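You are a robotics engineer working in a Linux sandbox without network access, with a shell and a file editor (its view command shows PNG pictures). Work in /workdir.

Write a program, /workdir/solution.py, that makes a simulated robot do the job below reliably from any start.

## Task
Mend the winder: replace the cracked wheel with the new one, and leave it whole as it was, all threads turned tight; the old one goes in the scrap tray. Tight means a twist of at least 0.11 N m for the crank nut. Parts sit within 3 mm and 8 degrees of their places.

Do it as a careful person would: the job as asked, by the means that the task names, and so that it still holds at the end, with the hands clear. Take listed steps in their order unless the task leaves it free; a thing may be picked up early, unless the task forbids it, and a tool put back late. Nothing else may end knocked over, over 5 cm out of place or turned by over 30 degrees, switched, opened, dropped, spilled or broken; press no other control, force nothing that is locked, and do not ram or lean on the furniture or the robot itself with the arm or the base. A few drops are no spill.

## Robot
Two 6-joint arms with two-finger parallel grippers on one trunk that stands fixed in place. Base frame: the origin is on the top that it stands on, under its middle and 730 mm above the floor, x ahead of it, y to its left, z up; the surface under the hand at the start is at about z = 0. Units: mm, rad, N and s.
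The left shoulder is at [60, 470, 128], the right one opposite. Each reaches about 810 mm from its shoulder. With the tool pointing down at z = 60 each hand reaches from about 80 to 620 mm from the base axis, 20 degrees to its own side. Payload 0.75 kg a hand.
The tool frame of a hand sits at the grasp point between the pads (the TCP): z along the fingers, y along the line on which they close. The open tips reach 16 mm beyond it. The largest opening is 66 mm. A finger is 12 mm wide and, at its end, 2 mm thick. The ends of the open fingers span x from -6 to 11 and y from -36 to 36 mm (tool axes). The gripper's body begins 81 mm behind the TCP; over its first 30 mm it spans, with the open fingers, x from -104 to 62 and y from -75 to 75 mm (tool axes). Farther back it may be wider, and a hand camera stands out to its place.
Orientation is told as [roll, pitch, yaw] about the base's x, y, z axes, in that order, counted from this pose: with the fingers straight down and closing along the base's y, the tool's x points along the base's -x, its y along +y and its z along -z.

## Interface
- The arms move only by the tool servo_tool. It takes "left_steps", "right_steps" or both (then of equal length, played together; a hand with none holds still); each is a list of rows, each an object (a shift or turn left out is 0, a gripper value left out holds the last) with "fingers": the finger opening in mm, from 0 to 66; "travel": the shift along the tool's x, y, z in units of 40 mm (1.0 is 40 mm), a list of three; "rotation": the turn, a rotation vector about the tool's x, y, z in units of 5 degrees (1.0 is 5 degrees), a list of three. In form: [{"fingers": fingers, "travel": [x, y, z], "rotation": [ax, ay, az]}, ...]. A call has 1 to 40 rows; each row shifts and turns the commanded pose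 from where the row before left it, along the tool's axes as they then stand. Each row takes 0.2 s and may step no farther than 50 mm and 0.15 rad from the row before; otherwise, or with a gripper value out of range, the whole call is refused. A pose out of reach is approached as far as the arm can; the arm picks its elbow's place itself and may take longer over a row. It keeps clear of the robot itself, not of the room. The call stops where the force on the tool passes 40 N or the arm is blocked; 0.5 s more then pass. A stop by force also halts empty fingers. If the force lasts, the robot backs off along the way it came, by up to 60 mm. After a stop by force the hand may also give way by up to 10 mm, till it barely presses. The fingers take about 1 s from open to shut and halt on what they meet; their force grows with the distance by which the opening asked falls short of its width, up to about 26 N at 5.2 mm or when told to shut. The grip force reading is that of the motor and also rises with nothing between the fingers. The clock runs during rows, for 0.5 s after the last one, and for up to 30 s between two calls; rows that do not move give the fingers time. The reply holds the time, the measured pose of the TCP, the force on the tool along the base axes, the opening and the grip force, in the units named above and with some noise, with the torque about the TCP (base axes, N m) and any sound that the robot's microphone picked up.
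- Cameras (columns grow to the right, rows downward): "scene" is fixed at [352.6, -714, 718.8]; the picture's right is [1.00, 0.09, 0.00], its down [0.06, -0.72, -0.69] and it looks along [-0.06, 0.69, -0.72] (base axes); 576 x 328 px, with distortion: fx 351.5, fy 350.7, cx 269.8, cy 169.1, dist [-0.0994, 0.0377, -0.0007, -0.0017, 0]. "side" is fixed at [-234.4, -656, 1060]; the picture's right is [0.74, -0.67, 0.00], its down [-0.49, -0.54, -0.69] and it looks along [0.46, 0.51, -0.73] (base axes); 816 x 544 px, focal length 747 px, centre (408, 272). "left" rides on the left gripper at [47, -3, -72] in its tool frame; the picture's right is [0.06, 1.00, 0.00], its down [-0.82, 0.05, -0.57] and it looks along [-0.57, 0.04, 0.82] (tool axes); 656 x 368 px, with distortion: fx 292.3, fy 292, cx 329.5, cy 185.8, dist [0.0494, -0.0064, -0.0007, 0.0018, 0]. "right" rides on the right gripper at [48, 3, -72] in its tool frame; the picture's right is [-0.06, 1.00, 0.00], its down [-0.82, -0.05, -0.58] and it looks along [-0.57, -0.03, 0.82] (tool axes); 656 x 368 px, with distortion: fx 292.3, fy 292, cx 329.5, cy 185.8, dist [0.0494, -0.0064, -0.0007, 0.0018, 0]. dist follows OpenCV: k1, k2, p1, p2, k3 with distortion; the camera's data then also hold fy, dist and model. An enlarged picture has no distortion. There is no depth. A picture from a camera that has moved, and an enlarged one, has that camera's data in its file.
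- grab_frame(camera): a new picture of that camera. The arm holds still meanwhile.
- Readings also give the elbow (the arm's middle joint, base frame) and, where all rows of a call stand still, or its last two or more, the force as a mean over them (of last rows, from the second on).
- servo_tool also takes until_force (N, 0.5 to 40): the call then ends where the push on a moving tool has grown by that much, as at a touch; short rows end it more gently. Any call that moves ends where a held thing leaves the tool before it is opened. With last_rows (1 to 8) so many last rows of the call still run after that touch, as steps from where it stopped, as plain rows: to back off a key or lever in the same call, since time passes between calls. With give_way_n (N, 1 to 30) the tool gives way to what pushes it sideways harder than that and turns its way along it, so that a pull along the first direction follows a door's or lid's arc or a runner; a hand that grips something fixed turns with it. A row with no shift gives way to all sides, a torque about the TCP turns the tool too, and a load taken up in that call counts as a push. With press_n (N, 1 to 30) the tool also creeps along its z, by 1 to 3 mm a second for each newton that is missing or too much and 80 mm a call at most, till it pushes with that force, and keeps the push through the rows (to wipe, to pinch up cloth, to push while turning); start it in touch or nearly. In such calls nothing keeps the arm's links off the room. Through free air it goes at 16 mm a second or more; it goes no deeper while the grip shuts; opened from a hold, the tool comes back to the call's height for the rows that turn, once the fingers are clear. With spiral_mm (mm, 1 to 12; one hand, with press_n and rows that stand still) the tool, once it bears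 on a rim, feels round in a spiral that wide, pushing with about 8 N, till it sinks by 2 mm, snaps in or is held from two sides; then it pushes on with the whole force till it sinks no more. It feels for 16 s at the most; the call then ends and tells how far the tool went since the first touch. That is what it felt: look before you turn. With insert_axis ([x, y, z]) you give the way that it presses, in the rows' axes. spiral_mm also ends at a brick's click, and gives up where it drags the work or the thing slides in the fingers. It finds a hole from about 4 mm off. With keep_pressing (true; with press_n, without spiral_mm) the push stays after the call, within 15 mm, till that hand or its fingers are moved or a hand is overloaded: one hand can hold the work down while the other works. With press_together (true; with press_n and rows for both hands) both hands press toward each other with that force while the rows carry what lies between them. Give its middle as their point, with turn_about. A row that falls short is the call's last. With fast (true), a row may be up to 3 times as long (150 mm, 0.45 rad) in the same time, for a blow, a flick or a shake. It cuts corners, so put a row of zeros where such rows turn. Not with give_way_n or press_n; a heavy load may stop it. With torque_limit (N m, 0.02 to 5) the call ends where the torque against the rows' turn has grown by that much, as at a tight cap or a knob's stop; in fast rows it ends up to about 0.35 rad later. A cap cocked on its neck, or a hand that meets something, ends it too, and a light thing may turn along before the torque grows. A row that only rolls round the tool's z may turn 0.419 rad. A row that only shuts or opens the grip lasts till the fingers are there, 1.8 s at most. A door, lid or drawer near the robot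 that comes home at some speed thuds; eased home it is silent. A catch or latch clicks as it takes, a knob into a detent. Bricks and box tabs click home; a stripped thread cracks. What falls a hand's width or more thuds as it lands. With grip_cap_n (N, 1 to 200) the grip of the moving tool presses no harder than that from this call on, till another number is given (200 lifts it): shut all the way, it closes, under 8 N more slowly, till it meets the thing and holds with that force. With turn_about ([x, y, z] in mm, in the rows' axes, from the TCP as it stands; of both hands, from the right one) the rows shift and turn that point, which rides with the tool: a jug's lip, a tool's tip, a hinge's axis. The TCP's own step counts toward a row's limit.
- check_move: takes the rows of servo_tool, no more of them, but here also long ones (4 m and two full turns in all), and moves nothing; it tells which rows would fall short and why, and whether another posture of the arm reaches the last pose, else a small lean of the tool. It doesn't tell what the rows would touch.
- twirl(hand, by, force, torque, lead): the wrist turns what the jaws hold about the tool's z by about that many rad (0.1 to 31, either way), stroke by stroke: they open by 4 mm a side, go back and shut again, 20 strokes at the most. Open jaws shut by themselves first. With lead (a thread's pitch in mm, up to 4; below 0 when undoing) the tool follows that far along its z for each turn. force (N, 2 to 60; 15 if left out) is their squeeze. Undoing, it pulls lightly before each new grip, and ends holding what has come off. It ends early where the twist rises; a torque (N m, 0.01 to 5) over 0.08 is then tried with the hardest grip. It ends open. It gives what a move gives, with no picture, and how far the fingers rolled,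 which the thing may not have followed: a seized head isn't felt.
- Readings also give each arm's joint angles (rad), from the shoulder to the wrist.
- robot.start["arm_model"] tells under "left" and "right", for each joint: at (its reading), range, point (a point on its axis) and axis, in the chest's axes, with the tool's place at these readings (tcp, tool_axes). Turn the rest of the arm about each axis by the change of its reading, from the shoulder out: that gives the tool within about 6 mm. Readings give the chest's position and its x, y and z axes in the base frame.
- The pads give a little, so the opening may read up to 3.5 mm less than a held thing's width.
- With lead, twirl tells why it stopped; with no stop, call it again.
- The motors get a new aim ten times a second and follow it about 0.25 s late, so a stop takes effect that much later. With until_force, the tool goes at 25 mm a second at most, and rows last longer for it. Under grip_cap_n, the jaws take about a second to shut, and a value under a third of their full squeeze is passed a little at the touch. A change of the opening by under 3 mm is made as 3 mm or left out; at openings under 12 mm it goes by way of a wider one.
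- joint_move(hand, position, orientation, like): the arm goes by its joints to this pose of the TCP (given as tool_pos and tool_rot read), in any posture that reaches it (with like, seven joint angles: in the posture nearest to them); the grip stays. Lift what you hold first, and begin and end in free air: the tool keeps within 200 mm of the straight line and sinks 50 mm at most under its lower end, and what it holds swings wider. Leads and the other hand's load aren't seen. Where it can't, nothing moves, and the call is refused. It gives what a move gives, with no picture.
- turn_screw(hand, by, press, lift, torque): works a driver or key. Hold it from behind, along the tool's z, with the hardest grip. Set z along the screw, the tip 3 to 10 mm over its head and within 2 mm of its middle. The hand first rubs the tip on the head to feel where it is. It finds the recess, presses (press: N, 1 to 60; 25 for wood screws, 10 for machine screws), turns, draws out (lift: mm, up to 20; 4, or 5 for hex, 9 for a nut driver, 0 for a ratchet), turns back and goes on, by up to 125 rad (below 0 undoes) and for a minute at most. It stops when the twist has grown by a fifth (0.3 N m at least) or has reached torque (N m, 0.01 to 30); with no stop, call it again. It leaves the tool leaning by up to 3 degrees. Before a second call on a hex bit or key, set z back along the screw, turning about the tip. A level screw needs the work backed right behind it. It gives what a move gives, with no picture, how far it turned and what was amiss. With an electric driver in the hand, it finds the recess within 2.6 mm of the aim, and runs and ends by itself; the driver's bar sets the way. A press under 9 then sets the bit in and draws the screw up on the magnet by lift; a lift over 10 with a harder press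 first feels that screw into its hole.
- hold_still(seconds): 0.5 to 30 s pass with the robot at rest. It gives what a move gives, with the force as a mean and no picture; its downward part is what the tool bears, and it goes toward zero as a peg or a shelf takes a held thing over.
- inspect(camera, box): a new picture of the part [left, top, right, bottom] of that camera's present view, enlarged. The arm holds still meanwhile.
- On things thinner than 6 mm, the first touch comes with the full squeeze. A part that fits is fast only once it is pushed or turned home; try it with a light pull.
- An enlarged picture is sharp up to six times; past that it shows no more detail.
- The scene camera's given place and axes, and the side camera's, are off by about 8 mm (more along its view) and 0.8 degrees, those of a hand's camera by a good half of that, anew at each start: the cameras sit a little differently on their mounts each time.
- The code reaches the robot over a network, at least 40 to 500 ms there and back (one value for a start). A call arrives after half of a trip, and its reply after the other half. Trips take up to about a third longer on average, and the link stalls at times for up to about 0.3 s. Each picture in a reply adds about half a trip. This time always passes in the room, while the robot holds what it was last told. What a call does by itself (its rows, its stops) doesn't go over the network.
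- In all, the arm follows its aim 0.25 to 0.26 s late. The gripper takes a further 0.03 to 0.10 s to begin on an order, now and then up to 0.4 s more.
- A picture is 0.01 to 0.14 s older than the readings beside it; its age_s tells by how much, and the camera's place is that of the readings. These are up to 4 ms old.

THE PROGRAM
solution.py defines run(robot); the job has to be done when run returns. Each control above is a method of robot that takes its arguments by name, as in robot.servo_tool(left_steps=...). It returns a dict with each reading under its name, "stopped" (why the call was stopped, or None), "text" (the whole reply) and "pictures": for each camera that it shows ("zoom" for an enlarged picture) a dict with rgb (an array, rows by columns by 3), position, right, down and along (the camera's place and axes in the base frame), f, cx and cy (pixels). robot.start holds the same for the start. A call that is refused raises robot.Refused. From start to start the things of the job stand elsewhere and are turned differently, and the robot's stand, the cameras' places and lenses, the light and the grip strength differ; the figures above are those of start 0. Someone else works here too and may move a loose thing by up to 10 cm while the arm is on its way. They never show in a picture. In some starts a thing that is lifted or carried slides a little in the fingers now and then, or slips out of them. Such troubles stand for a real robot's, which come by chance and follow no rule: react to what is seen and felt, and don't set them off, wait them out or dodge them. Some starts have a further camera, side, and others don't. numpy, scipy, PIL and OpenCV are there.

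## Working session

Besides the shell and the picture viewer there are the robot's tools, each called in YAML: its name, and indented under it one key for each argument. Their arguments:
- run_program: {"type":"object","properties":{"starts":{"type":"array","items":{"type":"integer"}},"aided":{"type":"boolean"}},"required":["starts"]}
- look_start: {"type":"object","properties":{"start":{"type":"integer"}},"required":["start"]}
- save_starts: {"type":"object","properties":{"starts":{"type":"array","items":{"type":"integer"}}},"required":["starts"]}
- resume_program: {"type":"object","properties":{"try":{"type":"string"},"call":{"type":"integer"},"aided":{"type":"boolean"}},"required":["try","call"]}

Start 0 reads:
clock: 0.0
left_tool_pos: [337.4, 102.9, 237.2]
left_tool_rot: [0.018, 0.014, -0.007]
left_force: [0.2, -0.1, -0.3]
left_torque: [0.02, 0.0, -0.03]
left_finger_gap: 66.0
left_grasp_force: 0.0
left_joint angles: [0.923, 0.393, 0.0, 0.997, 0.0, 1.777, 0.916]
left_elbow: [161.9, 335.1, 383.1]
right_tool_pos: [309.6, -168.9, 238.7]
right_tool_rot: [-0.016, 0.014, 0.007]
right_force: [-0.5, 0.1, -0.4]
right_torque: [-0.03, 0.04, 0.0]
right_finger_gap: 66.0
right_grasp_force: 0.0
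right_joint angles: [0.878, 0.124, 0.0, 1.381, 0.002, 1.658, 0.871]
right_elbow: [121.1, -395.7, 417.9]
chest position: [-0.1, -0.1, 128.0]
chest axes: [[1.0, -0.0002, 0.0], [0.0002, 1.0, 0.0], [0.0, 0.0, 1.0]]
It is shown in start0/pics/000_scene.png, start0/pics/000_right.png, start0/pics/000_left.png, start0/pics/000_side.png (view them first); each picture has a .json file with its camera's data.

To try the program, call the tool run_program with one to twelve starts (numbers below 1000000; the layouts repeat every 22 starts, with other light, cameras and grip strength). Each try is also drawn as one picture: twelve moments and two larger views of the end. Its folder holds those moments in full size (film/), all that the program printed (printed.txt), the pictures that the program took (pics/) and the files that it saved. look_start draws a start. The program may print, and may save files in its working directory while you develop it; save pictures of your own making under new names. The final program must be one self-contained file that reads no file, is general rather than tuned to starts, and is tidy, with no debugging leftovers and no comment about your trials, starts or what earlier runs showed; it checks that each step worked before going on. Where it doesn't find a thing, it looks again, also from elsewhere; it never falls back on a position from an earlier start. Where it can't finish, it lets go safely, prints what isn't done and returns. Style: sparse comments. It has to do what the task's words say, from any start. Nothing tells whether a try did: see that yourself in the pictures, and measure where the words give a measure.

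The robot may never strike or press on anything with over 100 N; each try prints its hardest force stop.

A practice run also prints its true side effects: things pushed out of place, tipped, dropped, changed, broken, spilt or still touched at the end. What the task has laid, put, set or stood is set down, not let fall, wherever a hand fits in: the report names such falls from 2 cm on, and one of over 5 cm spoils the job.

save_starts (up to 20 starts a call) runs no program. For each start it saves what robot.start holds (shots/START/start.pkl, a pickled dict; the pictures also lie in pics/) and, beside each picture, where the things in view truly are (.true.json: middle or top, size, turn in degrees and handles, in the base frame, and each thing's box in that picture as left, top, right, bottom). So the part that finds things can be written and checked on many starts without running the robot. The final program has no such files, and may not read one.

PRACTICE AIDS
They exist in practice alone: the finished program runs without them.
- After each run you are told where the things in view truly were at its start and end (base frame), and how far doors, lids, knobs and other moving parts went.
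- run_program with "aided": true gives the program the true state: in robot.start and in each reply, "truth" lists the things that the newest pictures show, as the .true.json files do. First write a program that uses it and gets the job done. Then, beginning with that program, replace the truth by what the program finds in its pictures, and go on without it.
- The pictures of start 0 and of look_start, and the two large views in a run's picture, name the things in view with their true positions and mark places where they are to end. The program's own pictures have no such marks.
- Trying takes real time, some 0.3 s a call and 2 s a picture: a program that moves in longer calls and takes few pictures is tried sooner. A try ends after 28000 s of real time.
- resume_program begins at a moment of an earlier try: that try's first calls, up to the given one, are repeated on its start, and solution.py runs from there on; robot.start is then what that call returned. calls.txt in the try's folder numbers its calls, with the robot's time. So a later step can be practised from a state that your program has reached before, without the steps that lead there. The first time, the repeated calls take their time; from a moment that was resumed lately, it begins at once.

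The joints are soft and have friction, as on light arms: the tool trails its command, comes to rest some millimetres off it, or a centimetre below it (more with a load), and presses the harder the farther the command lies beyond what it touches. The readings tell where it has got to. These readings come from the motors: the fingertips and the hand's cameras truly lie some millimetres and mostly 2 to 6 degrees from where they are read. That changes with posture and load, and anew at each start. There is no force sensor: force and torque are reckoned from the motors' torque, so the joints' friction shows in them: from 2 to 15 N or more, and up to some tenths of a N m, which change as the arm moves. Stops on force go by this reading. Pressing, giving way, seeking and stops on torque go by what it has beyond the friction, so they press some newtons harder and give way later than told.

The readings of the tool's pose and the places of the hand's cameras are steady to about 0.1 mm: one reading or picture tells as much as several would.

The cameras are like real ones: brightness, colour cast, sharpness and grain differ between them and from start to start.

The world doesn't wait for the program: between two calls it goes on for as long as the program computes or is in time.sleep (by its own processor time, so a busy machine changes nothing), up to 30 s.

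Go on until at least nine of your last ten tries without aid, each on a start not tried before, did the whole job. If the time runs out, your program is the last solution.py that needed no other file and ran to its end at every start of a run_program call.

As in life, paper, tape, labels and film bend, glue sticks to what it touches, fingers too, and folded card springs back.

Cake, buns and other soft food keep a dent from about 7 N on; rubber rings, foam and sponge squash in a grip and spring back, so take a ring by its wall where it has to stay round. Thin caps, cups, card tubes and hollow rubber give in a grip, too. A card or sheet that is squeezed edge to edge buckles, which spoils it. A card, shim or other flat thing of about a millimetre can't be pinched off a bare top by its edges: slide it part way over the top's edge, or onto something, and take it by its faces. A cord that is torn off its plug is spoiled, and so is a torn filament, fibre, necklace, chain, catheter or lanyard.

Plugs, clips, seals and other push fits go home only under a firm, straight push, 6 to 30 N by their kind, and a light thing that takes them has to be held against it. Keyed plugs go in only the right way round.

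```bash
cd /workdir; ls -laR . | head -50; cat start0/pics/*.json; nproc; free -g; python3 -c "import numpy, scipy, cv2, PIL; print(numpy.__version__, scipy.__version__, cv2.__version__, PIL.__version__)"; python3 --version
```

```text
.:
total 16
drwxr-xr-x  4 agent agent 4096 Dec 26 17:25 .
drwxr-xr-x 22 root  root  4096 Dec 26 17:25 ..
drwxr-xr-x  2 agent agent 4096 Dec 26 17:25 pics
drwxr-xr-x  3 agent agent 4096 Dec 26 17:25 start0

./pics:
total 8
drwxr-xr-x 2 agent agent 4096 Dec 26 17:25 .
drwxr-xr-x 4 agent agent 4096 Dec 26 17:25 ..

./start0:
total 12
drwxr-xr-x 3 agent agent 4096 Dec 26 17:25 .
drwxr-xr-x 4 agent agent 4096 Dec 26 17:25 ..
drwxr-xr-x 2 agent agent 4096 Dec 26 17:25 pics

./start0/pics:
total 1636
drwxr-xr-x 2 agent agent   4096 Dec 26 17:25 .
drwxr-xr-x 3 agent agent   4096 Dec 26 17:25 ..
-rw-r--r-- 1 agent agent    272 Jan  1  1970 000_left.json
-rw-r--r-- 1 agent agent 350427 Jan  1  1970 000_left.png
-rw-r--r-- 1 agent agent    277 Jan  1  1970 000_right.json
-rw-r--r-- 1 agent agent 304099 Jan  1  1970 000_right.png
-rw-r--r-- 1 agent agent    275 Jan  1  1970 000_scene.json
-rw-r--r-- 1 agent agent 278281 Jan  1  1970 000_scene.png
-rw-r--r-- 1 agent agent    195 Jan  1  1970 000_side.json
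-rw-r--r-- 1 agent agent 711530 Jan  1  1970 000_side.png
{"position": [290.3, 98.2, 309.1], "right": [-0.0539, 0.9983, 0.0192], "down": [0.8253, 0.0337, 0.5635], "along": [0.562, 0.0463, -0.8259], "f": 292.3, "cx": 329.5, "cy": 185.8, "fy": 292.0, "dist": [0.0494, -0.0064, -0.0007, 0.0018, 0], "model": "radial", "age_s": 0.089}{"position": [263.2, -164.9, 311.0], "right": [0.0528, 0.9984, -0.0157], "down": [0.8246, -0.0347, 0.5646], "along": [0.5632, -0.0428, -0.8252], "f": 292.3, "cx": 329.5, "cy": 185.8, "fy": 292.0, "dist": [0.0494, -0.0064, -0.0007, 0.0018, 0], "model": "radial", "age_s": 0.087}{"position": [352.6, -714.0, 718.8], "right": [0.9961, 0.0887, 0.0], "down": [0.0638, -0.7162, -0.6949], "along": [-0.0616, 0.6922, -0.7191], "f": 351.5, "cx": 269.8, "cy": 169.1, "fy": 350.7, "dist": [-0.0994, 0.0377, -0.0007, -0.0017, 0], "model": "radial", "age_s": 0.116}{"position": [-234.4, -656.0, 1060.0], "right": [0.7417, -0.6707, 0.0], "down": [-0.4882, -0.54, -0.6856], "along": [0.4598, 0.5085, -0.728], "f": 747.3, "cx": 408.0, "cy": 272.0, "age_s": 0.096}2
               total        used        free      shared  buff/cache   available
Mem:               3           0           3           0           0           3
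Swap:              0           0           0
2.3.5 1.16.1 4.12.0 12.3.0
Python 3.13.15
```

View /workdir/start0/pics/000_scene.png

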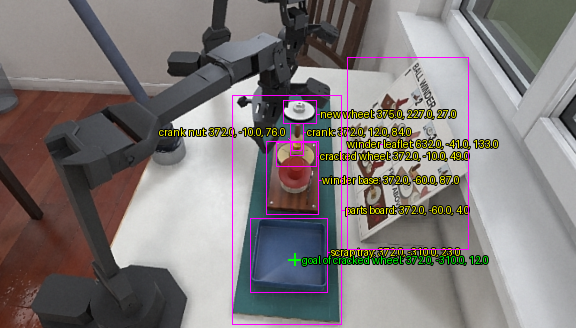

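View /workdir/start0/pics/000_right.png

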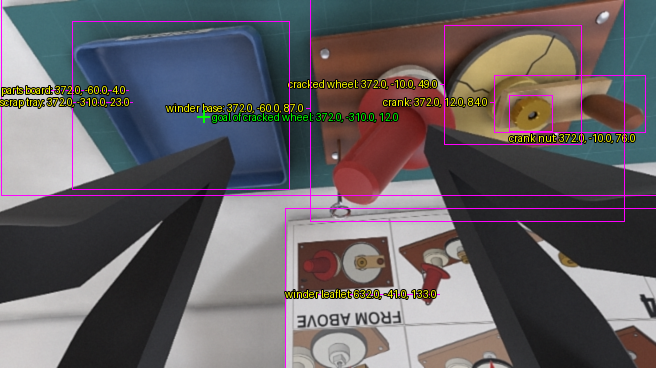

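View /workdir/start0/pics/000_left.png

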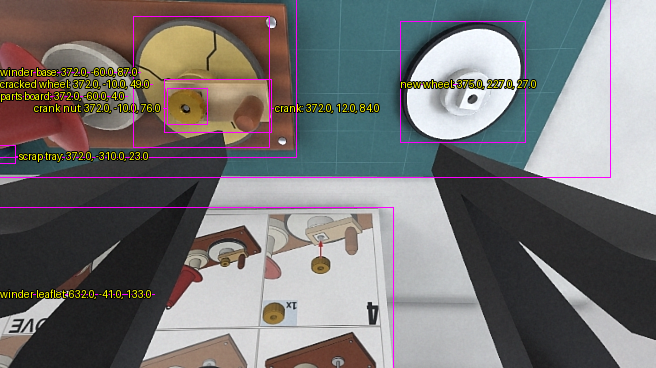

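View /workdir/start0/pics/000_side.png

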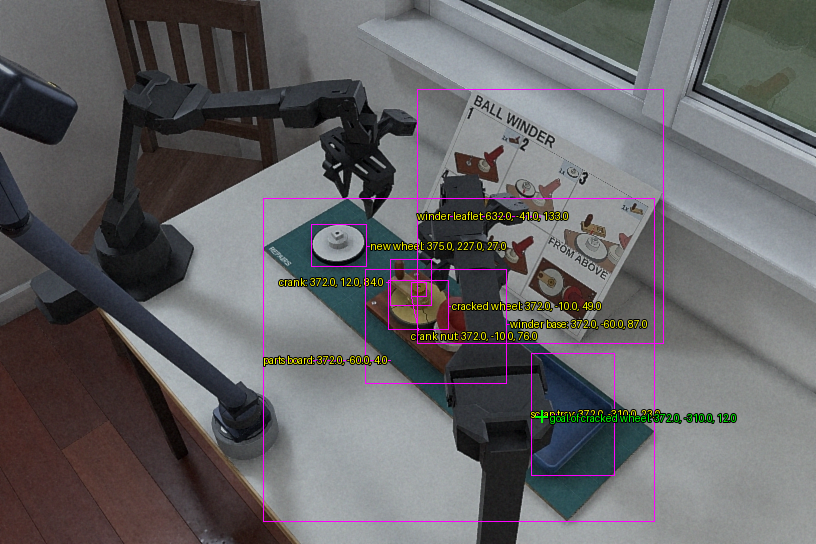

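save_starts:
  starts: [0,1,2,3,4,5,6,7,8,9,10,11,12,13,14,15,16,17,18,19]

```text
shots/0: start.pkl, pics/000_scene.true.json, pics/000_right.true.json, pics/000_left.true.json, pics/000_side.true.json
shots/1: start.pkl, pics/000_scene.true.json, pics/000_right.true.json, pics/000_left.true.json, pics/000_side.true.json
shots/2: start.pkl, pics/000_scene.true.json, pics/000_right.true.json, pics/000_left.true.json, pics/000_side.true.json
shots/3: start.pkl, pics/000_scene.true.json, pics/000_right.true.json, pics/000_left.true.json, pics/000_side.true.json
shots/4: start.pkl, pics/000_scene.true.json, pics/000_right.true.json, pics/000_left.true.json, pics/000_side.true.json
shots/5: start.pkl, pics/000_scene.true.json, pics/000_right.true.json, pics/000_left.true.json, pics/000_side.true.json
shots/6: start.pkl, pics/000_scene.true.json, pics/000_right.true.json, pics/000_left.true.json, pics/000_side.true.json
shots/7: start.pkl, pics/000_scene.true.json, pics/000_right.true.json, pics/000_left.true.json, pics/000_side.true.json
shots/8: start.pkl, pics/000_scene.true.json, pics/000_right.true.json, pics/000_left.true.json, pics/000_side.true.json
shots/9: start.pkl, pics/000_scene.true.json, pics/000_right.true.json, pics/000_left.true.json, pics/000_side.true.json
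shots/10: start.pkl, pics/000_scene.true.json, pics/000_right.true.json, pics/000_left.true.json, pics/000_side.true.json
shots/11: start.pkl, pics/000_scene.true.json, pics/000_right.true.json, pics/000_left.true.json, pics/000_side.true.json
shots/12: start.pkl, pics/000_scene.true.json, pics/000_right.true.json, pics/000_left.true.json, pics/000_side.true.json
shots/13: start.pkl, pics/000_scene.true.json, pics/000_right.true.json, pics/000_left.true.json, pics/000_side.true.json
shots/14: start.pkl, pics/000_scene.true.json, pics/000_right.true.json, pics/000_left.true.json, pics/000_side.true.json
shots/15: start.pkl, pics/000_scene.true.json, pics/000_right.true.json, pics/000_left.true.json, pics/000_side.true.json
shots/16: start.pkl, pics/000_scene.true.json, pics/000_right.true.json, pics/000_left.true.json, pics/000_side.true.json
shots/17: start.pkl, pics/000_scene.true.json, pics/000_right.true.json, pics/000_left.true.json, pics/000_side.true.json
shots/18: start.pkl, pics/000_scene.true.json, pics/000_right.true.json, pics/000_left.true.json, pics/000_side.true.json
shots/19: start.pkl, pics/000_scene.true.json, pics/000_right.true.json, pics/000_left.true.json, pics/000_side.true.json
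```

save_starts:
  starts: [20,21,22,23,24,25,26,27,28,29,30,31,32,33,34,35,36,37,38,39]

```text
shots/20: start.pkl, pics/000_scene.true.json, pics/000_right.true.json, pics/000_left.true.json, pics/000_side.true.json
shots/21: start.pkl, pics/000_scene.true.json, pics/000_right.true.json, pics/000_left.true.json, pics/000_side.true.json
shots/22: start.pkl, pics/000_scene.true.json, pics/000_right.true.json, pics/000_left.true.json, pics/000_side.true.json
shots/23: start.pkl, pics/000_scene.true.json, pics/000_right.true.json, pics/000_left.true.json, pics/000_side.true.json
shots/24: start.pkl, pics/000_scene.true.json, pics/000_right.true.json, pics/000_left.true.json, pics/000_side.true.json
shots/25: start.pkl, pics/000_scene.true.json, pics/000_right.true.json, pics/000_left.true.json, pics/000_side.true.json
shots/26: start.pkl, pics/000_scene.true.json, pics/000_right.true.json, pics/000_left.true.json, pics/000_side.true.json
shots/27: start.pkl, pics/000_scene.true.json, pics/000_right.true.json, pics/000_left.true.json, pics/000_side.true.json
shots/28: start.pkl, pics/000_scene.true.json, pics/000_right.true.json, pics/000_left.true.json, pics/000_side.true.json
shots/29: start.pkl, pics/000_scene.true.json, pics/000_right.true.json, pics/000_left.true.json, pics/000_side.true.json
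shots/30: start.pkl, pics/000_scene.true.json, pics/000_right.true.json, pics/000_left.true.json, pics/000_side.true.json
shots/31: start.pkl, pics/000_scene.true.json, pics/000_right.true.json, pics/000_left.true.json, pics/000_side.true.json
shots/32: start.pkl, pics/000_scene.true.json, pics/000_right.true.json, pics/000_left.true.json, pics/000_side.true.json
shots/33: start.pkl, pics/000_scene.true.json, pics/000_right.true.json, pics/000_left.true.json, pics/000_side.true.json
shots/34: start.pkl, pics/000_scene.true.json, pics/000_right.true.json, pics/000_left.true.json, pics/000_side.true.json
shots/35: start.pkl, pics/000_scene.true.json, pics/000_right.true.json, pics/000_left.true.json, pics/000_side.true.json
shots/36: start.pkl, pics/000_scene.true.json, pics/000_right.true.json, pics/000_left.true.json, pics/000_side.true.json
shots/37: start.pkl, pics/000_scene.true.json, pics/000_right.true.json, pics/000_left.true.json, pics/000_side.true.json
shots/38: start.pkl, pics/000_scene.true.json, pics/000_right.true.json, pics/000_left.true.json, pics/000_side.true.json
shots/39: start.pkl, pics/000_scene.true.json, pics/000_right.true.json, pics/000_left.true.json, pics/000_side.true.json
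```

```bash
cd /workdir; ls shots/0 shots/0/pics; cat shots/0/pics/000_scene.true.json; echo; python3 -c "
import pickle
s=pickle.load(open('shots/0/start.pkl','rb'))
for k,v in s.items():
    if k=='pictures':
        for c,p in v.items(): print(c,{a:(b if a!='rgb' else b.shape) for a,b in p.items()})
    else: print(k,':',v)
"
```

```text
shots/0:
pics
start.pkl

shots/0/pics:
000_left.json
000_left.png
000_left.true.json
000_right.json
000_right.png
000_right.true.json
000_scene.json
000_scene.png
000_scene.true.json
000_side.json
000_side.png
000_side.true.json
{"time_s": 0.0, "things": [{"name": "new wheel", "centre": [375.0, 227.0, 27.0], "size": [110.0, 110.0, 38.0], "yaw": 173.0, "tilt": 0, "foot_top_z": [8.0, 46.0], "box": [283, 100, 316, 123]}, {"name": "crank", "centre": [372.0, 12.0, 84.0], "size": [77.0, 32.0, 52.0], "yaw": 90.0, "tilt": 3, "foot_top_z": [56.0, 112.0], "box": [290, 123, 303, 155]}, {"name": "crank nut", "centre": [372.0, -10.0, 76.0], "size": [26.0, 26.0, 14.0], "yaw": -90.0, "tilt": 0, "foot_top_z": [69.0, 83.0], "box": [292, 142, 301, 150]}, {"name": "cracked wheel", "centre": [372.0, -10.0, 49.0], "size": [110.0, 110.0, 38.0], "yaw": -90.0, "tilt": 0, "foot_top_z": [30.0, 68.0], "box": [276, 142, 316, 166]}, {"name": "scrap tray", "top": [372.0, -310.0, 12.0], "size": [154.0, 154.0], "yaw": -90.0}, {"name": "winder base", "centre": [372.0, -60.0, 87.0], "size": [250.0, 130.0, 158.0], "yaw": -90.0, "tilt": 0, "foot_top_z": [8.0, 166.0], "box": [266, 141, 318, 214]}, {"name": "parts board", "centre": [372.0, -60.0, 4.0], "size": [780.0, 220.0, 8.0], "yaw": -90.0, "tilt": 0, "foot_top_z": [0.0, 8.0], "box": [232, 95, 341, 324]}, {"name": "scrap tray", "centre": [372.0, -310.0, 23.0], "size": [160.0, 160.0, 30.0], "yaw": -90.0, "tilt": 0, "foot_top_z":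 [8.0, 38.0], "box": [250, 218, 327, 292]}, {"name": "winder leaflet", "centre": [632.0, -41.0, 133.0], "size": [420.0, 193.0, 265.0], "yaw": -89.0, "tilt": 0, "foot_top_z": [0.0, 265.0], "box": [347, 57, 468, 249]}]}
stopped : None
text : clock: 0.0
left_tool_pos: [337.4, 102.9, 237.2]
left_tool_rot: [0.018, 0.014, -0.007]
left_force: [0.2, -0.1, -0.3]
left_torque: [0.02, 0.0, -0.03]
left_finger_gap: 66.0
left_grasp_force: 0.0
left_joint angles: [0.923, 0.393, 0.0, 0.997, 0.0, 1.777, 0.916]
left_elbow: [161.9, 335.1, 383.1]
right_tool_pos: [309.6, -168.9, 238.7]
right_tool_rot: [-0.016, 0.014, 0.007]
right_force: [-0.5, 0.1, -0.4]
right_torque: [-0.03, 0.04, 0.0]
right_finger_gap: 66.0
right_grasp_force: 0.0
right_joint angles: [0.878, 0.124, 0.0, 1.381, 0.002, 1.658, 0.871]
right_elbow: [121.1, -395.7, 417.9]
chest position: [-0.1, -0.1, 128.0]
chest axes: [[1.0, -0.0002, 0.0], [0.0002, 1.0, 0.0], [0.0, 0.0, 1.0]]
clock : 0.0
left_tool_pos : [337.4, 102.9, 237.2]
left_tool_rot : [0.018, 0.014, -0.007]
left_force : [0.2, -0.1, -0.3]
left_torque : [0.02, 0.0, -0.03]
left_finger_gap : 66.0
left_grasp_force : 0.0
left_joint angles : [0.923, 0.393, 0.0, 0.997, 0.0, 1.777, 0.916]
left_elbow : [161.9, 335.1, 383.1]
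right_tool_pos : [309.6, -168.9, 238.7]
right_tool_rot : [-0.016, 0.014, 0.007]
right_force : [-0.5, 0.1, -0.4]
right_torque : [-0.03, 0.04, 0.0]
right_finger_gap : 66.0
right_grasp_force : 0.0
right_joint angles : [0.878, 0.124, 0.0, 1.381, 0.002, 1.658, 0.871]
right_elbow : [121.1, -395.7, 417.9]
chest position : [-0.1, -0.1, 128.0]
chest axes : [[1.0, -0.0002, 0.0], [0.0002, 1.0, 0.0], [0.0, 0.0, 1.0]]
scene {'position': array([ 352.6, -714. ,  718.8]), 'right': array([0.9961, 0.0887, 0.    ]), 'down': array([ 0.0638, -0.7162, -0.6949]), 'along': array([-0.0616,  0.6922, -0.7191]), 'f': 351.5, 'cx': 269.8, 'cy': 169.1, 'fy': 350.7, 'dist': array([-0.0994,  0.0377, -0.0007, -0.0017,  0.    ]), 'model': 'radial', 'age_s': 0.116, 'rgb': (328, 576, 3)}
right {'position': array([ 263.2, -164.9,  311. ]), 'right': array([ 0.0528,  0.9984, -0.0157]), 'down': array([ 0.8246, -0.0347,  0.5646]), 'along': array([ 0.5632, -0.0428, -0.8252]), 'f': 292.3, 'cx': 329.5, 'cy': 185.8, 'fy': 292.0, 'dist': array([ 0.0494, -0.0064, -0.0007,  0.0018,  0.    ]), 'model': 'radial', 'age_s': 0.087, 'rgb': (368, 656, 3)}
left {'position': array([290.3,  98.2, 309.1]), 'right': array([-0.0539,  0.9983,  0.0192]), 'down': array([0.8253, 0.0337, 0.5635]), 'along': array([ 0.562 ,  0.0463, -0.8259]), 'f': 292.3, 'cx': 329.5, 'cy': 185.8, 'fy': 292.0, 'dist': array([ 0.0494, -0.0064, -0.0007,  0.0018,  0.    ]), 'model': 'radial', 'age_s': 0.089, 'rgb': (368, 656, 3)}
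side {'position': array([-234.4, -656. , 1060. ]), 'right': array([ 0.7417, -0.6707,  0.    ]), 'down': array([-0.4882, -0.54  , -0.6856]), 'along': array([ 0.4598,  0.5085, -0.728 ]), 'f': 747.3, 'cx': 408.0, 'cy': 272.0, 'age_s': 0.096, 'rgb': (544, 816, 3)}
arm_model : {'left': {'at': [0.92328, 0.392, 0.0, 0.99658, 0.0007, 1.77675, 0.91612], 'range': [[-3.05433, 3.05433], [-1.81514, 1.22173], [0.0, 0.0], [0.03491, 3.10669], [-3.05433, 3.05433], [-1.8326, 2.19911], [-3.05433, 3.05433]], 'point': [[60.0, 470.0, -48.0], [60.0, 470.0, 0.0], [60.0, 470.0, 0.0], [162.3, 334.7, 254.5], [281.0, 177.8, 290.8], [340.3, 99.4, 308.9], [338.7, 101.3, 204.2]], 'axis': [[0.0, 0.0, -1.0], [0.7976, 0.6032, 0.0], [0.0, 0.0, 0.0], [0.7976, 0.6032, 0.0], [-0.5932, 0.7844, -0.1812], [0.7977, 0.6031, -0.0008], [0.0149, -0.0184, 0.9997]], 'slides': [False, False, False, False, False, False, False], 'tcp': [337.4, 103.1, 109.2], 'tool_axes': [[-0.9999, 0.0064, 0.0142], [0.0066, 0.9998, 0.0183], [-0.0141, 0.0184, -0.9997]]}, 'right': {'at': [0.87808, 0.12339, 0.0, 1.38056, 0.00105, 1.65841, 0.87092], 'range': [[-3.05433, 3.05433], [-1.81514, 1.22173], [0.0, 0.0], [0.03491, 3.10669], [-3.05433, 3.05433], [-1.8326, 2.19911], [-3.05433, 3.05433]], 'point': [[60.0, -470.0, -48.0], [60.0, -470.0, 0.0], [60.0, -470.0, 0.0], [121.3, -396.1, 290.4], [248.7, -242.6, 303.8], [312.5, -165.8, 310.5], [311.0, -167.4, 205.8]], 'axis': [[0.0, 0.0, 1.0], [-0.7695, 0.6386, 0.0], [0.0, 0.0, 0.0], [-0.7695, 0.6386, 0.0], [0.6372, 0.7678, 0.0669], [-0.7696, 0.6386, 0.0011], [-0.0141, -0.0153, -0.9998]], 'slides': [False, False, False, False, False, False, False], 'tcp': [309.7, -168.8, 110.8], 'tool_axes': [[-0.9999, -0.0064, 0.0134], [-0.0066, 0.9999, -0.0152], [-0.0133, -0.0153, -0.9998]]}}
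```

```bash
cd /workdir; cat > summ.py <<'E'
import json,pickle,glob,numpy as np
for s in range(40):
    st=pickle.load(open(f'shots/{s}/start.pkl','rb'))
    T={}
    for f in glob.glob(f'shots/{s}/pics/*.true.json'):
        for t in json.load(open(f))['things']:
            if 'centre' in t: T[t['name']]=t
    o=f"{s:2d} "
    for n in ['new wheel','cracked wheel','crank','crank nut','winder base','scrap tray','parts board','winder leaflet']:
        t=T.get(n)
        o+= f"{n[:7]}{[int(v) for v in t['centre']]}y{int(t['yaw'])} " if t else n+' none '
    print(o.replace(', ',','))
    if s<22: print('     ',[ (n,[int(v) for v in t['size']]) for n,t in T.items() if n in('new wheel','crank','crank nut','winder base') or n not in ['new wheel','cracked wheel','crank','crank nut','winder base','scrap tray','parts board','winder leaflet']], st['left_tool_pos'],st['right_tool_pos'],list(st['pictures']))
E
python3 summ.py
```

```text
 0 new whe[375,227,27]y173 cracked[372,-10,49]y-90 crank[372,12,84]y90 crank n[372,-10,76]y-90 winder [372,-60,87]y-90 scrap t[372,-310,23]y-90 parts b[372,-60,4]y-90 winder [632,-41,133]y-89 
      [('new wheel', [110, 110, 38]), ('crank', [77, 32, 52]), ('crank nut', [26, 26, 14]), ('winder base', [250, 130, 158])] [337.4, 102.9, 237.2] [309.6, -168.9, 238.7] ['scene', 'right', 'left', 'side']
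 1 new whe[294,231,27]y-88 cracked[272,-10,49]y-90 crank[272,12,84]y90 crank n[272,-10,76]y-90 winder [272,-60,87]y-90 scrap t[272,-310,23]y-90 parts b[272,-60,4]y-90 winder [522,-65,133]y-88 
      [('new wheel', [110, 110, 38]), ('crank', [77, 32, 52]), ('crank nut', [26, 26, 14]), ('winder base', [250, 130, 158])] [333.5, 115.1, 238.0] [303.9, -180.5, 264.7] ['scene', 'right', 'left', 'side']
 2 new whe[350,287,27]y-155 cracked[372,90,49]y-90 crank[372,112,84]y90 crank n[372,90,76]y-90 winder [372,40,87]y-90 scrap t[372,-210,23]y-90 parts b[372,40,4]y-90 winder [607,77,133]y-90 
      [('new wheel', [110, 110, 38]), ('crank', [77, 32, 52]), ('crank nut', [26, 26, 14]), ('winder base', [250, 130, 158])] [355.1, 220.8, 239.1] [283.5, -48.4, 261.2] ['scene', 'right', 'left', 'side']
 3 new whe[451,308,27]y-136 cracked[372,90,49]y-90 crank[372,112,84]y90 crank n[372,90,76]y-90 winder [372,40,87]y-90 scrap t[372,-210,23]y-90 parts b[372,40,4]y-90 winder [639,40,133]y-90 
      [('new wheel', [110, 110, 38]), ('crank', [77, 32, 52]), ('crank nut', [26, 26, 14]), ('winder base', [250, 130, 158])] [304.5, 180.0, 238.6] [344.3, -70.5, 236.8] ['scene', 'right', 'left', 'side']
 4 new whe[317,324,27]y179 cracked[372,140,49]y-90 crank[372,162,84]y90 crank n[372,140,76]y-90 winder [372,90,87]y-90 scrap t[372,-160,23]y-90 parts b[372,90,4]y-90 winder [604,120,133]y-88 
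      [('new wheel', [110, 110, 38]), ('crank', [77, 32, 52]), ('crank nut', [26, 26, 14]), ('winder base', [250, 130, 158])] [346.6, 292.9, 240.0] [347.8, -52.4, 236.4] ['scene', 'right', 'left', 'side']
 5 new whe[301,231,27]y-156 cracked[322,40,49]y-90 crank[322,62,84]y90 crank n[322,40,76]y-90 winder [322,-10,87]y-90 scrap t[322,-260,23]y-90 parts b[322,-10,4]y-90 winder [555,5,133]y-90 
      [('new wheel', [110, 110, 38]), ('crank', [77, 32, 52]), ('crank nut', [26, 26, 14]), ('winder base', [250, 130, 158])] [270.8, 101.8, 282.3] [275.3, -83.8, 267.3] ['scene', 'right', 'left', 'side']
 6 new whe[267,213,27]y151 cracked[322,40,49]y-90 crank[322,62,84]y90 crank n[322,40,76]y-90 winder [322,-10,87]y-90 scrap t[322,-260,23]y-90 parts b[322,-10,4]y-90 winder [570,-9,133]y-86 
      [('new wheel', [110, 110, 38]), ('crank', [77, 32, 52]), ('crank nut', [26, 26, 14]), ('winder base', [250, 130, 158])] [326.1, 136.1, 238.1] [274.5, -88.3, 287.1] ['scene', 'right', 'left', 'side']
 7 new whe[268,235,27]y80 cracked[322,40,49]y-90 crank[322,62,84]y90 crank n[322,40,76]y-90 winder [322,-10,87]y-90 scrap t[322,-260,23]y-90 parts b[322,-10,4]y-90 winder [579,42,133]y-93 
      [('new wheel', [110, 110, 38]), ('crank', [77, 32, 52]), ('crank nut', [26, 26, 14]), ('winder base', [250, 130, 158])] [328.1, 131.0, 238.1] [325.8, -133.6, 238.0] ['scene', 'right', 'left', 'side']
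 8 new whe[328,229,27]y-108 cracked[322,40,49]y-90 crank[322,62,84]y90 crank n[322,40,76]y-90 winder [322,-10,87]y-90 scrap t[322,-260,23]y-90 parts b[322,-10,4]y-90 winder [570,-27,133]y-96 
      [('new wheel', [110, 110, 38]), ('crank', [77, 32, 52]), ('crank nut', [26, 26, 14]), ('winder base', [250, 130, 158])] [330.9, 124.5, 238.0] [337.1, -100.2, 237.7] ['scene', 'right', 'left', 'side']
 9 new whe[383,305,27]y-94 cracked[372,90,49]y-90 crank[372,112,84]y90 crank n[372,90,76]y-90 winder [372,40,87]y-90 scrap t[372,-210,23]y-90 parts b[372,40,4]y-90 winder [610,30,133]y-91 
      [('new wheel', [110, 110, 38]), ('crank', [77, 32, 52]), ('crank nut', [26, 26, 14]), ('winder base', [250, 130, 158])] [346.2, 234.6, 239.2] [280.9, -59.8, 271.2] ['scene', 'right', 'left', 'side']
10 new whe[298,229,27]y-103 cracked[322,40,49]y-90 crank[322,62,84]y90 crank n[322,40,76]y-90 winder [322,-10,87]y-90 scrap t[322,-260,23]y-90 parts b[322,-10,4]y-90 winder [571,33,133]y-94 
      [('new wheel', [110, 110, 38]), ('crank', [77, 32, 52]), ('crank nut', [26, 26, 14]), ('winder base', [250, 130, 158])] [312.8, 164.3, 238.2] [321.2, -144.3, 238.2] ['scene', 'right', 'left', 'side']
11 new whe[328,247,27]y178 cracked[322,40,49]y-90 crank[322,62,84]y90 crank n[322,40,76]y-90 winder [322,-10,87]y-90 scrap t[322,-260,23]y-90 parts b[322,-10,4]y-90 winder [576,-42,133]y-86 
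      [('new wheel', [110, 110, 38]), ('crank', [77, 32, 52]), ('crank nut', [26, 26, 14]), ('winder base', [250, 130, 158])] [306.6, 178.3, 288.1] [318.7, -150.9, 238.5] ['scene', 'right', 'left', 'side']
12 new whe[376,267,27]y132 cracked[372,90,49]y-90 crank[372,112,84]y90 crank n[372,90,76]y-90 winder [372,40,87]y-90 scrap t[372,-210,23]y-90 parts b[372,40,4]y-90 winder [618,52,133]y-89 
      [('new wheel', [110, 110, 38]), ('crank', [77, 32, 52]), ('crank nut', [26, 26, 14]), ('winder base', [250, 130, 158])] [297.3, 192.2, 294.4] [348.1, -50.7, 239.7] ['scene', 'right', 'left', 'side']
13 new whe[423,361,27]y55 cracked[372,140,49]y-90 crank[372,162,84]y90 crank n[372,140,76]y-90 winder [372,90,87]y-90 scrap t[372,-160,23]y-90 parts b[372,90,4]y-90 winder [627,80,133]y-91 
      [('new wheel', [110, 110, 38]), ('crank', [77, 32, 52]), ('crank nut', [26, 26, 14]), ('winder base', [250, 130, 158])] [422.7, 366.0, 238.7] [287.0, -19.0, 237.1] ['scene', 'right', 'left', 'side']
14 new whe[334,318,27]y135 cracked[372,140,49]y-90 crank[372,162,84]y90 crank n[372,140,76]y-90 winder [372,90,87]y-90 scrap t[372,-160,23]y-90 parts b[372,90,4]y-90 winder [604,135,133]y-88 
      [('new wheel', [110, 110, 38]), ('crank', [77, 32, 52]), ('crank nut', [26, 26, 14]), ('winder base', [250, 130, 158])] [320.7, 320.2, 240.0] [285.7, -21.2, 236.6] ['scene', 'right', 'left', 'side']
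15 new whe[348,177,27]y17 cracked[372,-10,49]y-90 crank[372,12,84]y90 crank n[372,-10,76]y-90 winder [372,-60,87]y-90 scrap t[372,-310,23]y-90 parts b[372,-60,4]y-90 winder [630,-53,133]y-88 
      [('new wheel', [110, 110, 38]), ('crank', [77, 32, 52]), ('crank nut', [26, 26, 14]), ('winder base', [250, 130, 158])] [328.8, 128.0, 237.7] [319.2, -149.7, 238.4] ['scene', 'right', 'left', 'side']
16 new whe[381,214,27]y-112 cracked[322,40,49]y-90 crank[322,62,84]y90 crank n[322,40,76]y-90 winder [322,-10,87]y-90 scrap t[322,-260,23]y-90 parts b[322,-10,4]y-90 winder [586,-13,133]y-91 
      [('new wheel', [110, 110, 38]), ('crank', [77, 32, 52]), ('crank nut', [26, 26, 14]), ('winder base', [250, 130, 158])] [317.3, 156.5, 238.3] [336.3, -104.7, 258.6] ['scene', 'right', 'left', 'side']
17 new whe[408,163,27]y-175 cracked[322,-10,49]y-90 crank[322,12,84]y90 crank n[322,-10,76]y-90 winder [322,-60,87]y-90 scrap t[322,-310,23]y-90 parts b[322,-60,4]y-90 winder [589,-60,133]y-90 
      [('new wheel', [110, 110, 38]), ('crank', [77, 32, 52]), ('crank nut', [26, 26, 14]), ('winder base', [250, 130, 158])] [326.3, 134.1, 238.6] [348.8, -229.2, 239.3] ['scene', 'right', 'left', 'side']
18 new whe[366,304,27]y-147 cracked[322,40,49]y-90 crank[322,62,84]y90 crank n[322,40,76]y-90 winder [322,-10,87]y-90 scrap t[322,-260,23]y-90 parts b[322,-10,4]y-90 winder [565,-47,133]y-91 
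      [('new wheel', [110, 110, 38]), ('crank', [77, 32, 52]), ('crank nut', [26, 26, 14]), ('winder base', [250, 130, 158])] [306.4, 176.3, 239.1] [327.7, -128.2, 238.2] ['scene', 'right', 'left', 'side']
19 new whe[443,328,27]y21 cracked[372,140,49]y-90 crank[372,162,84]y90 crank n[372,140,76]y-90 winder [372,90,87]y-90 scrap t[372,-160,23]y-90 parts b[372,90,4]y-90 winder [632,131,133]y-92 
      [('new wheel', [110, 110, 38]), ('crank', [77, 32, 52]), ('crank nut', [26, 26, 14]), ('winder base', [250, 130, 158])] [387.7, 389.4, 265.2] [285.0, -31.4, 236.9] ['scene', 'right', 'left', 'side']
20 new whe[383,332,27]y-24 cracked[322,90,49]y-90 crank[322,112,84]y90 crank n[322,90,76]y-90 winder [322,40,87]y-90 scrap t[322,-210,23]y-90 parts b[322,40,4]y-90 winder [565,12,133]y-91 
      [('new wheel', [110, 110, 38]), ('crank', [77, 32, 52]), ('crank nut', [26, 26, 14]), ('winder base', [250, 130, 158])] [315.2, 275.9, 286.3] [348.6, -47.9, 236.9] ['scene', 'right', 'left', 'side']
21 new whe[379,295,27]y-39 cracked[372,90,49]y-90 crank[372,112,84]y90 crank n[372,90,76]y-90 winder [372,40,87]y-90 scrap t[372,-210,23]y-90 parts b[372,40,4]y-90 winder [610,92,133]y-91 
      [('new wheel', [110, 110, 38]), ('crank', [77, 32, 52]), ('crank nut', [26, 26, 14]), ('winder base', [250, 130, 158])] [308.8, 173.6, 261.2] [341.6, -81.9, 236.8] ['scene', 'right', 'left', 'side']
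22 new whe[375,227,27]y173 cracked[372,-10,49]y-90 crank[372,12,84]y90 crank n[372,-10,76]y-90 winder [372,-60,87]y-90 scrap t[372,-310,23]y-90 parts b[372,-60,4]y-90 winder [632,-41,133]y-89 
23 new whe[294,231,27]y-88 cracked[272,-10,49]y-90 crank[272,12,84]y90 crank n[272,-10,76]y-90 winder [272,-60,87]y-90 scrap t[272,-310,23]y-90 parts b[272,-60,4]y-90 winder [522,-65,133]y-88 
24 new whe[350,287,27]y-155 cracked[372,90,49]y-90 crank[372,112,84]y90 crank n[372,90,76]y-90 winder [372,40,87]y-90 scrap t[372,-210,23]y-90 parts b[372,40,4]y-90 winder [607,77,133]y-90 
25 new whe[451,308,27]y-136 cracked[372,90,49]y-90 crank[372,112,84]y90 crank n[372,90,76]y-90 winder [372,40,87]y-90 scrap t[372,-210,23]y-90 parts b[372,40,4]y-90 winder [639,40,133]y-90 
26 new whe[317,324,27]y179 cracked[372,140,49]y-90 crank[372,162,84]y90 crank n[372,140,76]y-90 winder [372,90,87]y-90 scrap t[372,-160,23]y-90 parts b[372,90,4]y-90 winder [604,120,133]y-88 
27 new whe[301,231,27]y-156 cracked[322,40,49]y-90 crank[322,62,84]y90 crank n[322,40,76]y-90 winder [322,-10,87]y-90 scrap t[322,-260,23]y-90 parts b[322,-10,4]y-90 winder [555,5,133]y-90 
28 new whe[267,213,27]y151 cracked[322,40,49]y-90 crank[322,62,84]y90 crank n[322,40,76]y-90 winder [322,-10,87]y-90 scrap t[322,-260,23]y-90 parts b[322,-10,4]y-90 winder [570,-9,133]y-86 
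29 new whe[268,235,27]y80 cracked[322,40,49]y-90 crank[322,62,84]y90 crank n[322,40,76]y-90 winder [322,-10,87]y-90 scrap t[322,-260,23]y-90 parts b[322,-10,4]y-90 winder [579,42,133]y-93 
30 new whe[328,229,27]y-108 cracked[322,40,49]y-90 crank[322,62,84]y90 crank n[322,40,76]y-90 winder [322,-10,87]y-90 scrap t[322,-260,23]y-90 parts b[322,-10,4]y-90 winder [570,-27,133]y-96 
31 new whe[383,305,27]y-94 cracked[372,90,49]y-90 crank[372,112,84]y90 crank n[372,90,76]y-90 winder [372,40,87]y-90 scrap t[372,-210,23]y-90 parts b[372,40,4]y-90 winder [610,29,133]y-91 
32 new whe[298,229,27]y-103 cracked[322,40,49]y-90 crank[322,62,84]y90 crank n[322,40,76]y-90 winder [322,-10,87]y-90 scrap t[322,-260,23]y-90 parts b[322,-10,4]y-90 winder [571,33,133]y-94 
33 new whe[328,247,27]y178 cracked[322,40,49]y-90 crank[322,62,84]y90 crank n[322,40,76]y-90 winder [322,-10,87]y-90 scrap t[322,-260,23]y-90 parts b[322,-10,4]y-90 winder [576,-42,133]y-86 
34 new whe[376,267,27]y132 cracked[372,90,49]y-90 crank[372,112,84]y90 crank n[372,90,76]y-90 winder [372,40,87]y-90 scrap t[372,-210,23]y-90 parts b[372,40,4]y-90 winder [618,52,133]y-89 
35 new whe[423,361,27]y55 cracked[372,140,49]y-90 crank[372,162,84]y90 crank n[372,140,76]y-90 winder [372,90,87]y-90 scrap t[372,-160,23]y-90 parts b[372,90,4]y-90 winder [627,80,133]y-91 
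36 new whe[334,318,27]y135 cracked[372,140,49]y-90 crank[372,162,84]y90 crank n[372,140,76]y-90 winder [372,90,87]y-90 scrap t[372,-160,23]y-90 parts b[372,90,4]y-90 winder [604,135,133]y-88 
37 new whe[348,177,27]y17 cracked[372,-10,49]y-90 crank[372,12,84]y90 crank n[372,-10,76]y-90 winder [372,-60,87]y-90 scrap t[372,-310,23]y-90 parts b[372,-60,4]y-90 winder [630,-53,133]y-88 
38 new whe[381,214,27]y-112 cracked[322,40,49]y-90 crank[322,62,84]y90 crank n[322,40,76]y-90 winder [322,-10,87]y-90 scrap t[322,-260,23]y-90 parts b[322,-10,4]y-90 winder [586,-14,133]y-91 
39 new whe[408,163,27]y-175 cracked[322,-10,49]y-90 crank[322,12,84]y90 crank n[322,-10,76]y-90 winder [322,-60,87]y-90 scrap t[322,-310,23]y-90 parts b[322,-60,4]y-90 winder [589,-60,133]y-90 
```

```bash
cd /workdir; python3 -c "
import cv2,numpy as np
def sheet(cam,ids,cols,sc,name):
    ims=[cv2.resize(cv2.imread(f'shots/{s}/pics/000_{cam}.png'),None,fx=sc,fy=sc,interpolation=cv2.INTER_AREA) for s in ids]
    h=max(i.shape[0] for i in ims);w=max(i.shape[1] for i in ims)
    ims=[cv2.copyMakeBorder(i,0,h-i.shape[0],0,w-i.shape[1],0) for i in ims]
    for i,s in zip(ims,ids): cv2.putText(i,str(s),(5,20),0,0.7,(0,255,255),2)
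    rows=[np.hstack(ims[i:i+cols]) for i in range(0,len(ims),cols)]
    cv2.imwrite(name,np.vstack(rows))
sheet('scene',range(12),3,1,'pics/s_scene.png')
sheet('left',range(12),3,0.9,'pics/s_left.png')
sheet('right',range(12),3,0.9,'pics/s_right.png')
"
```

```text
(no output)
```

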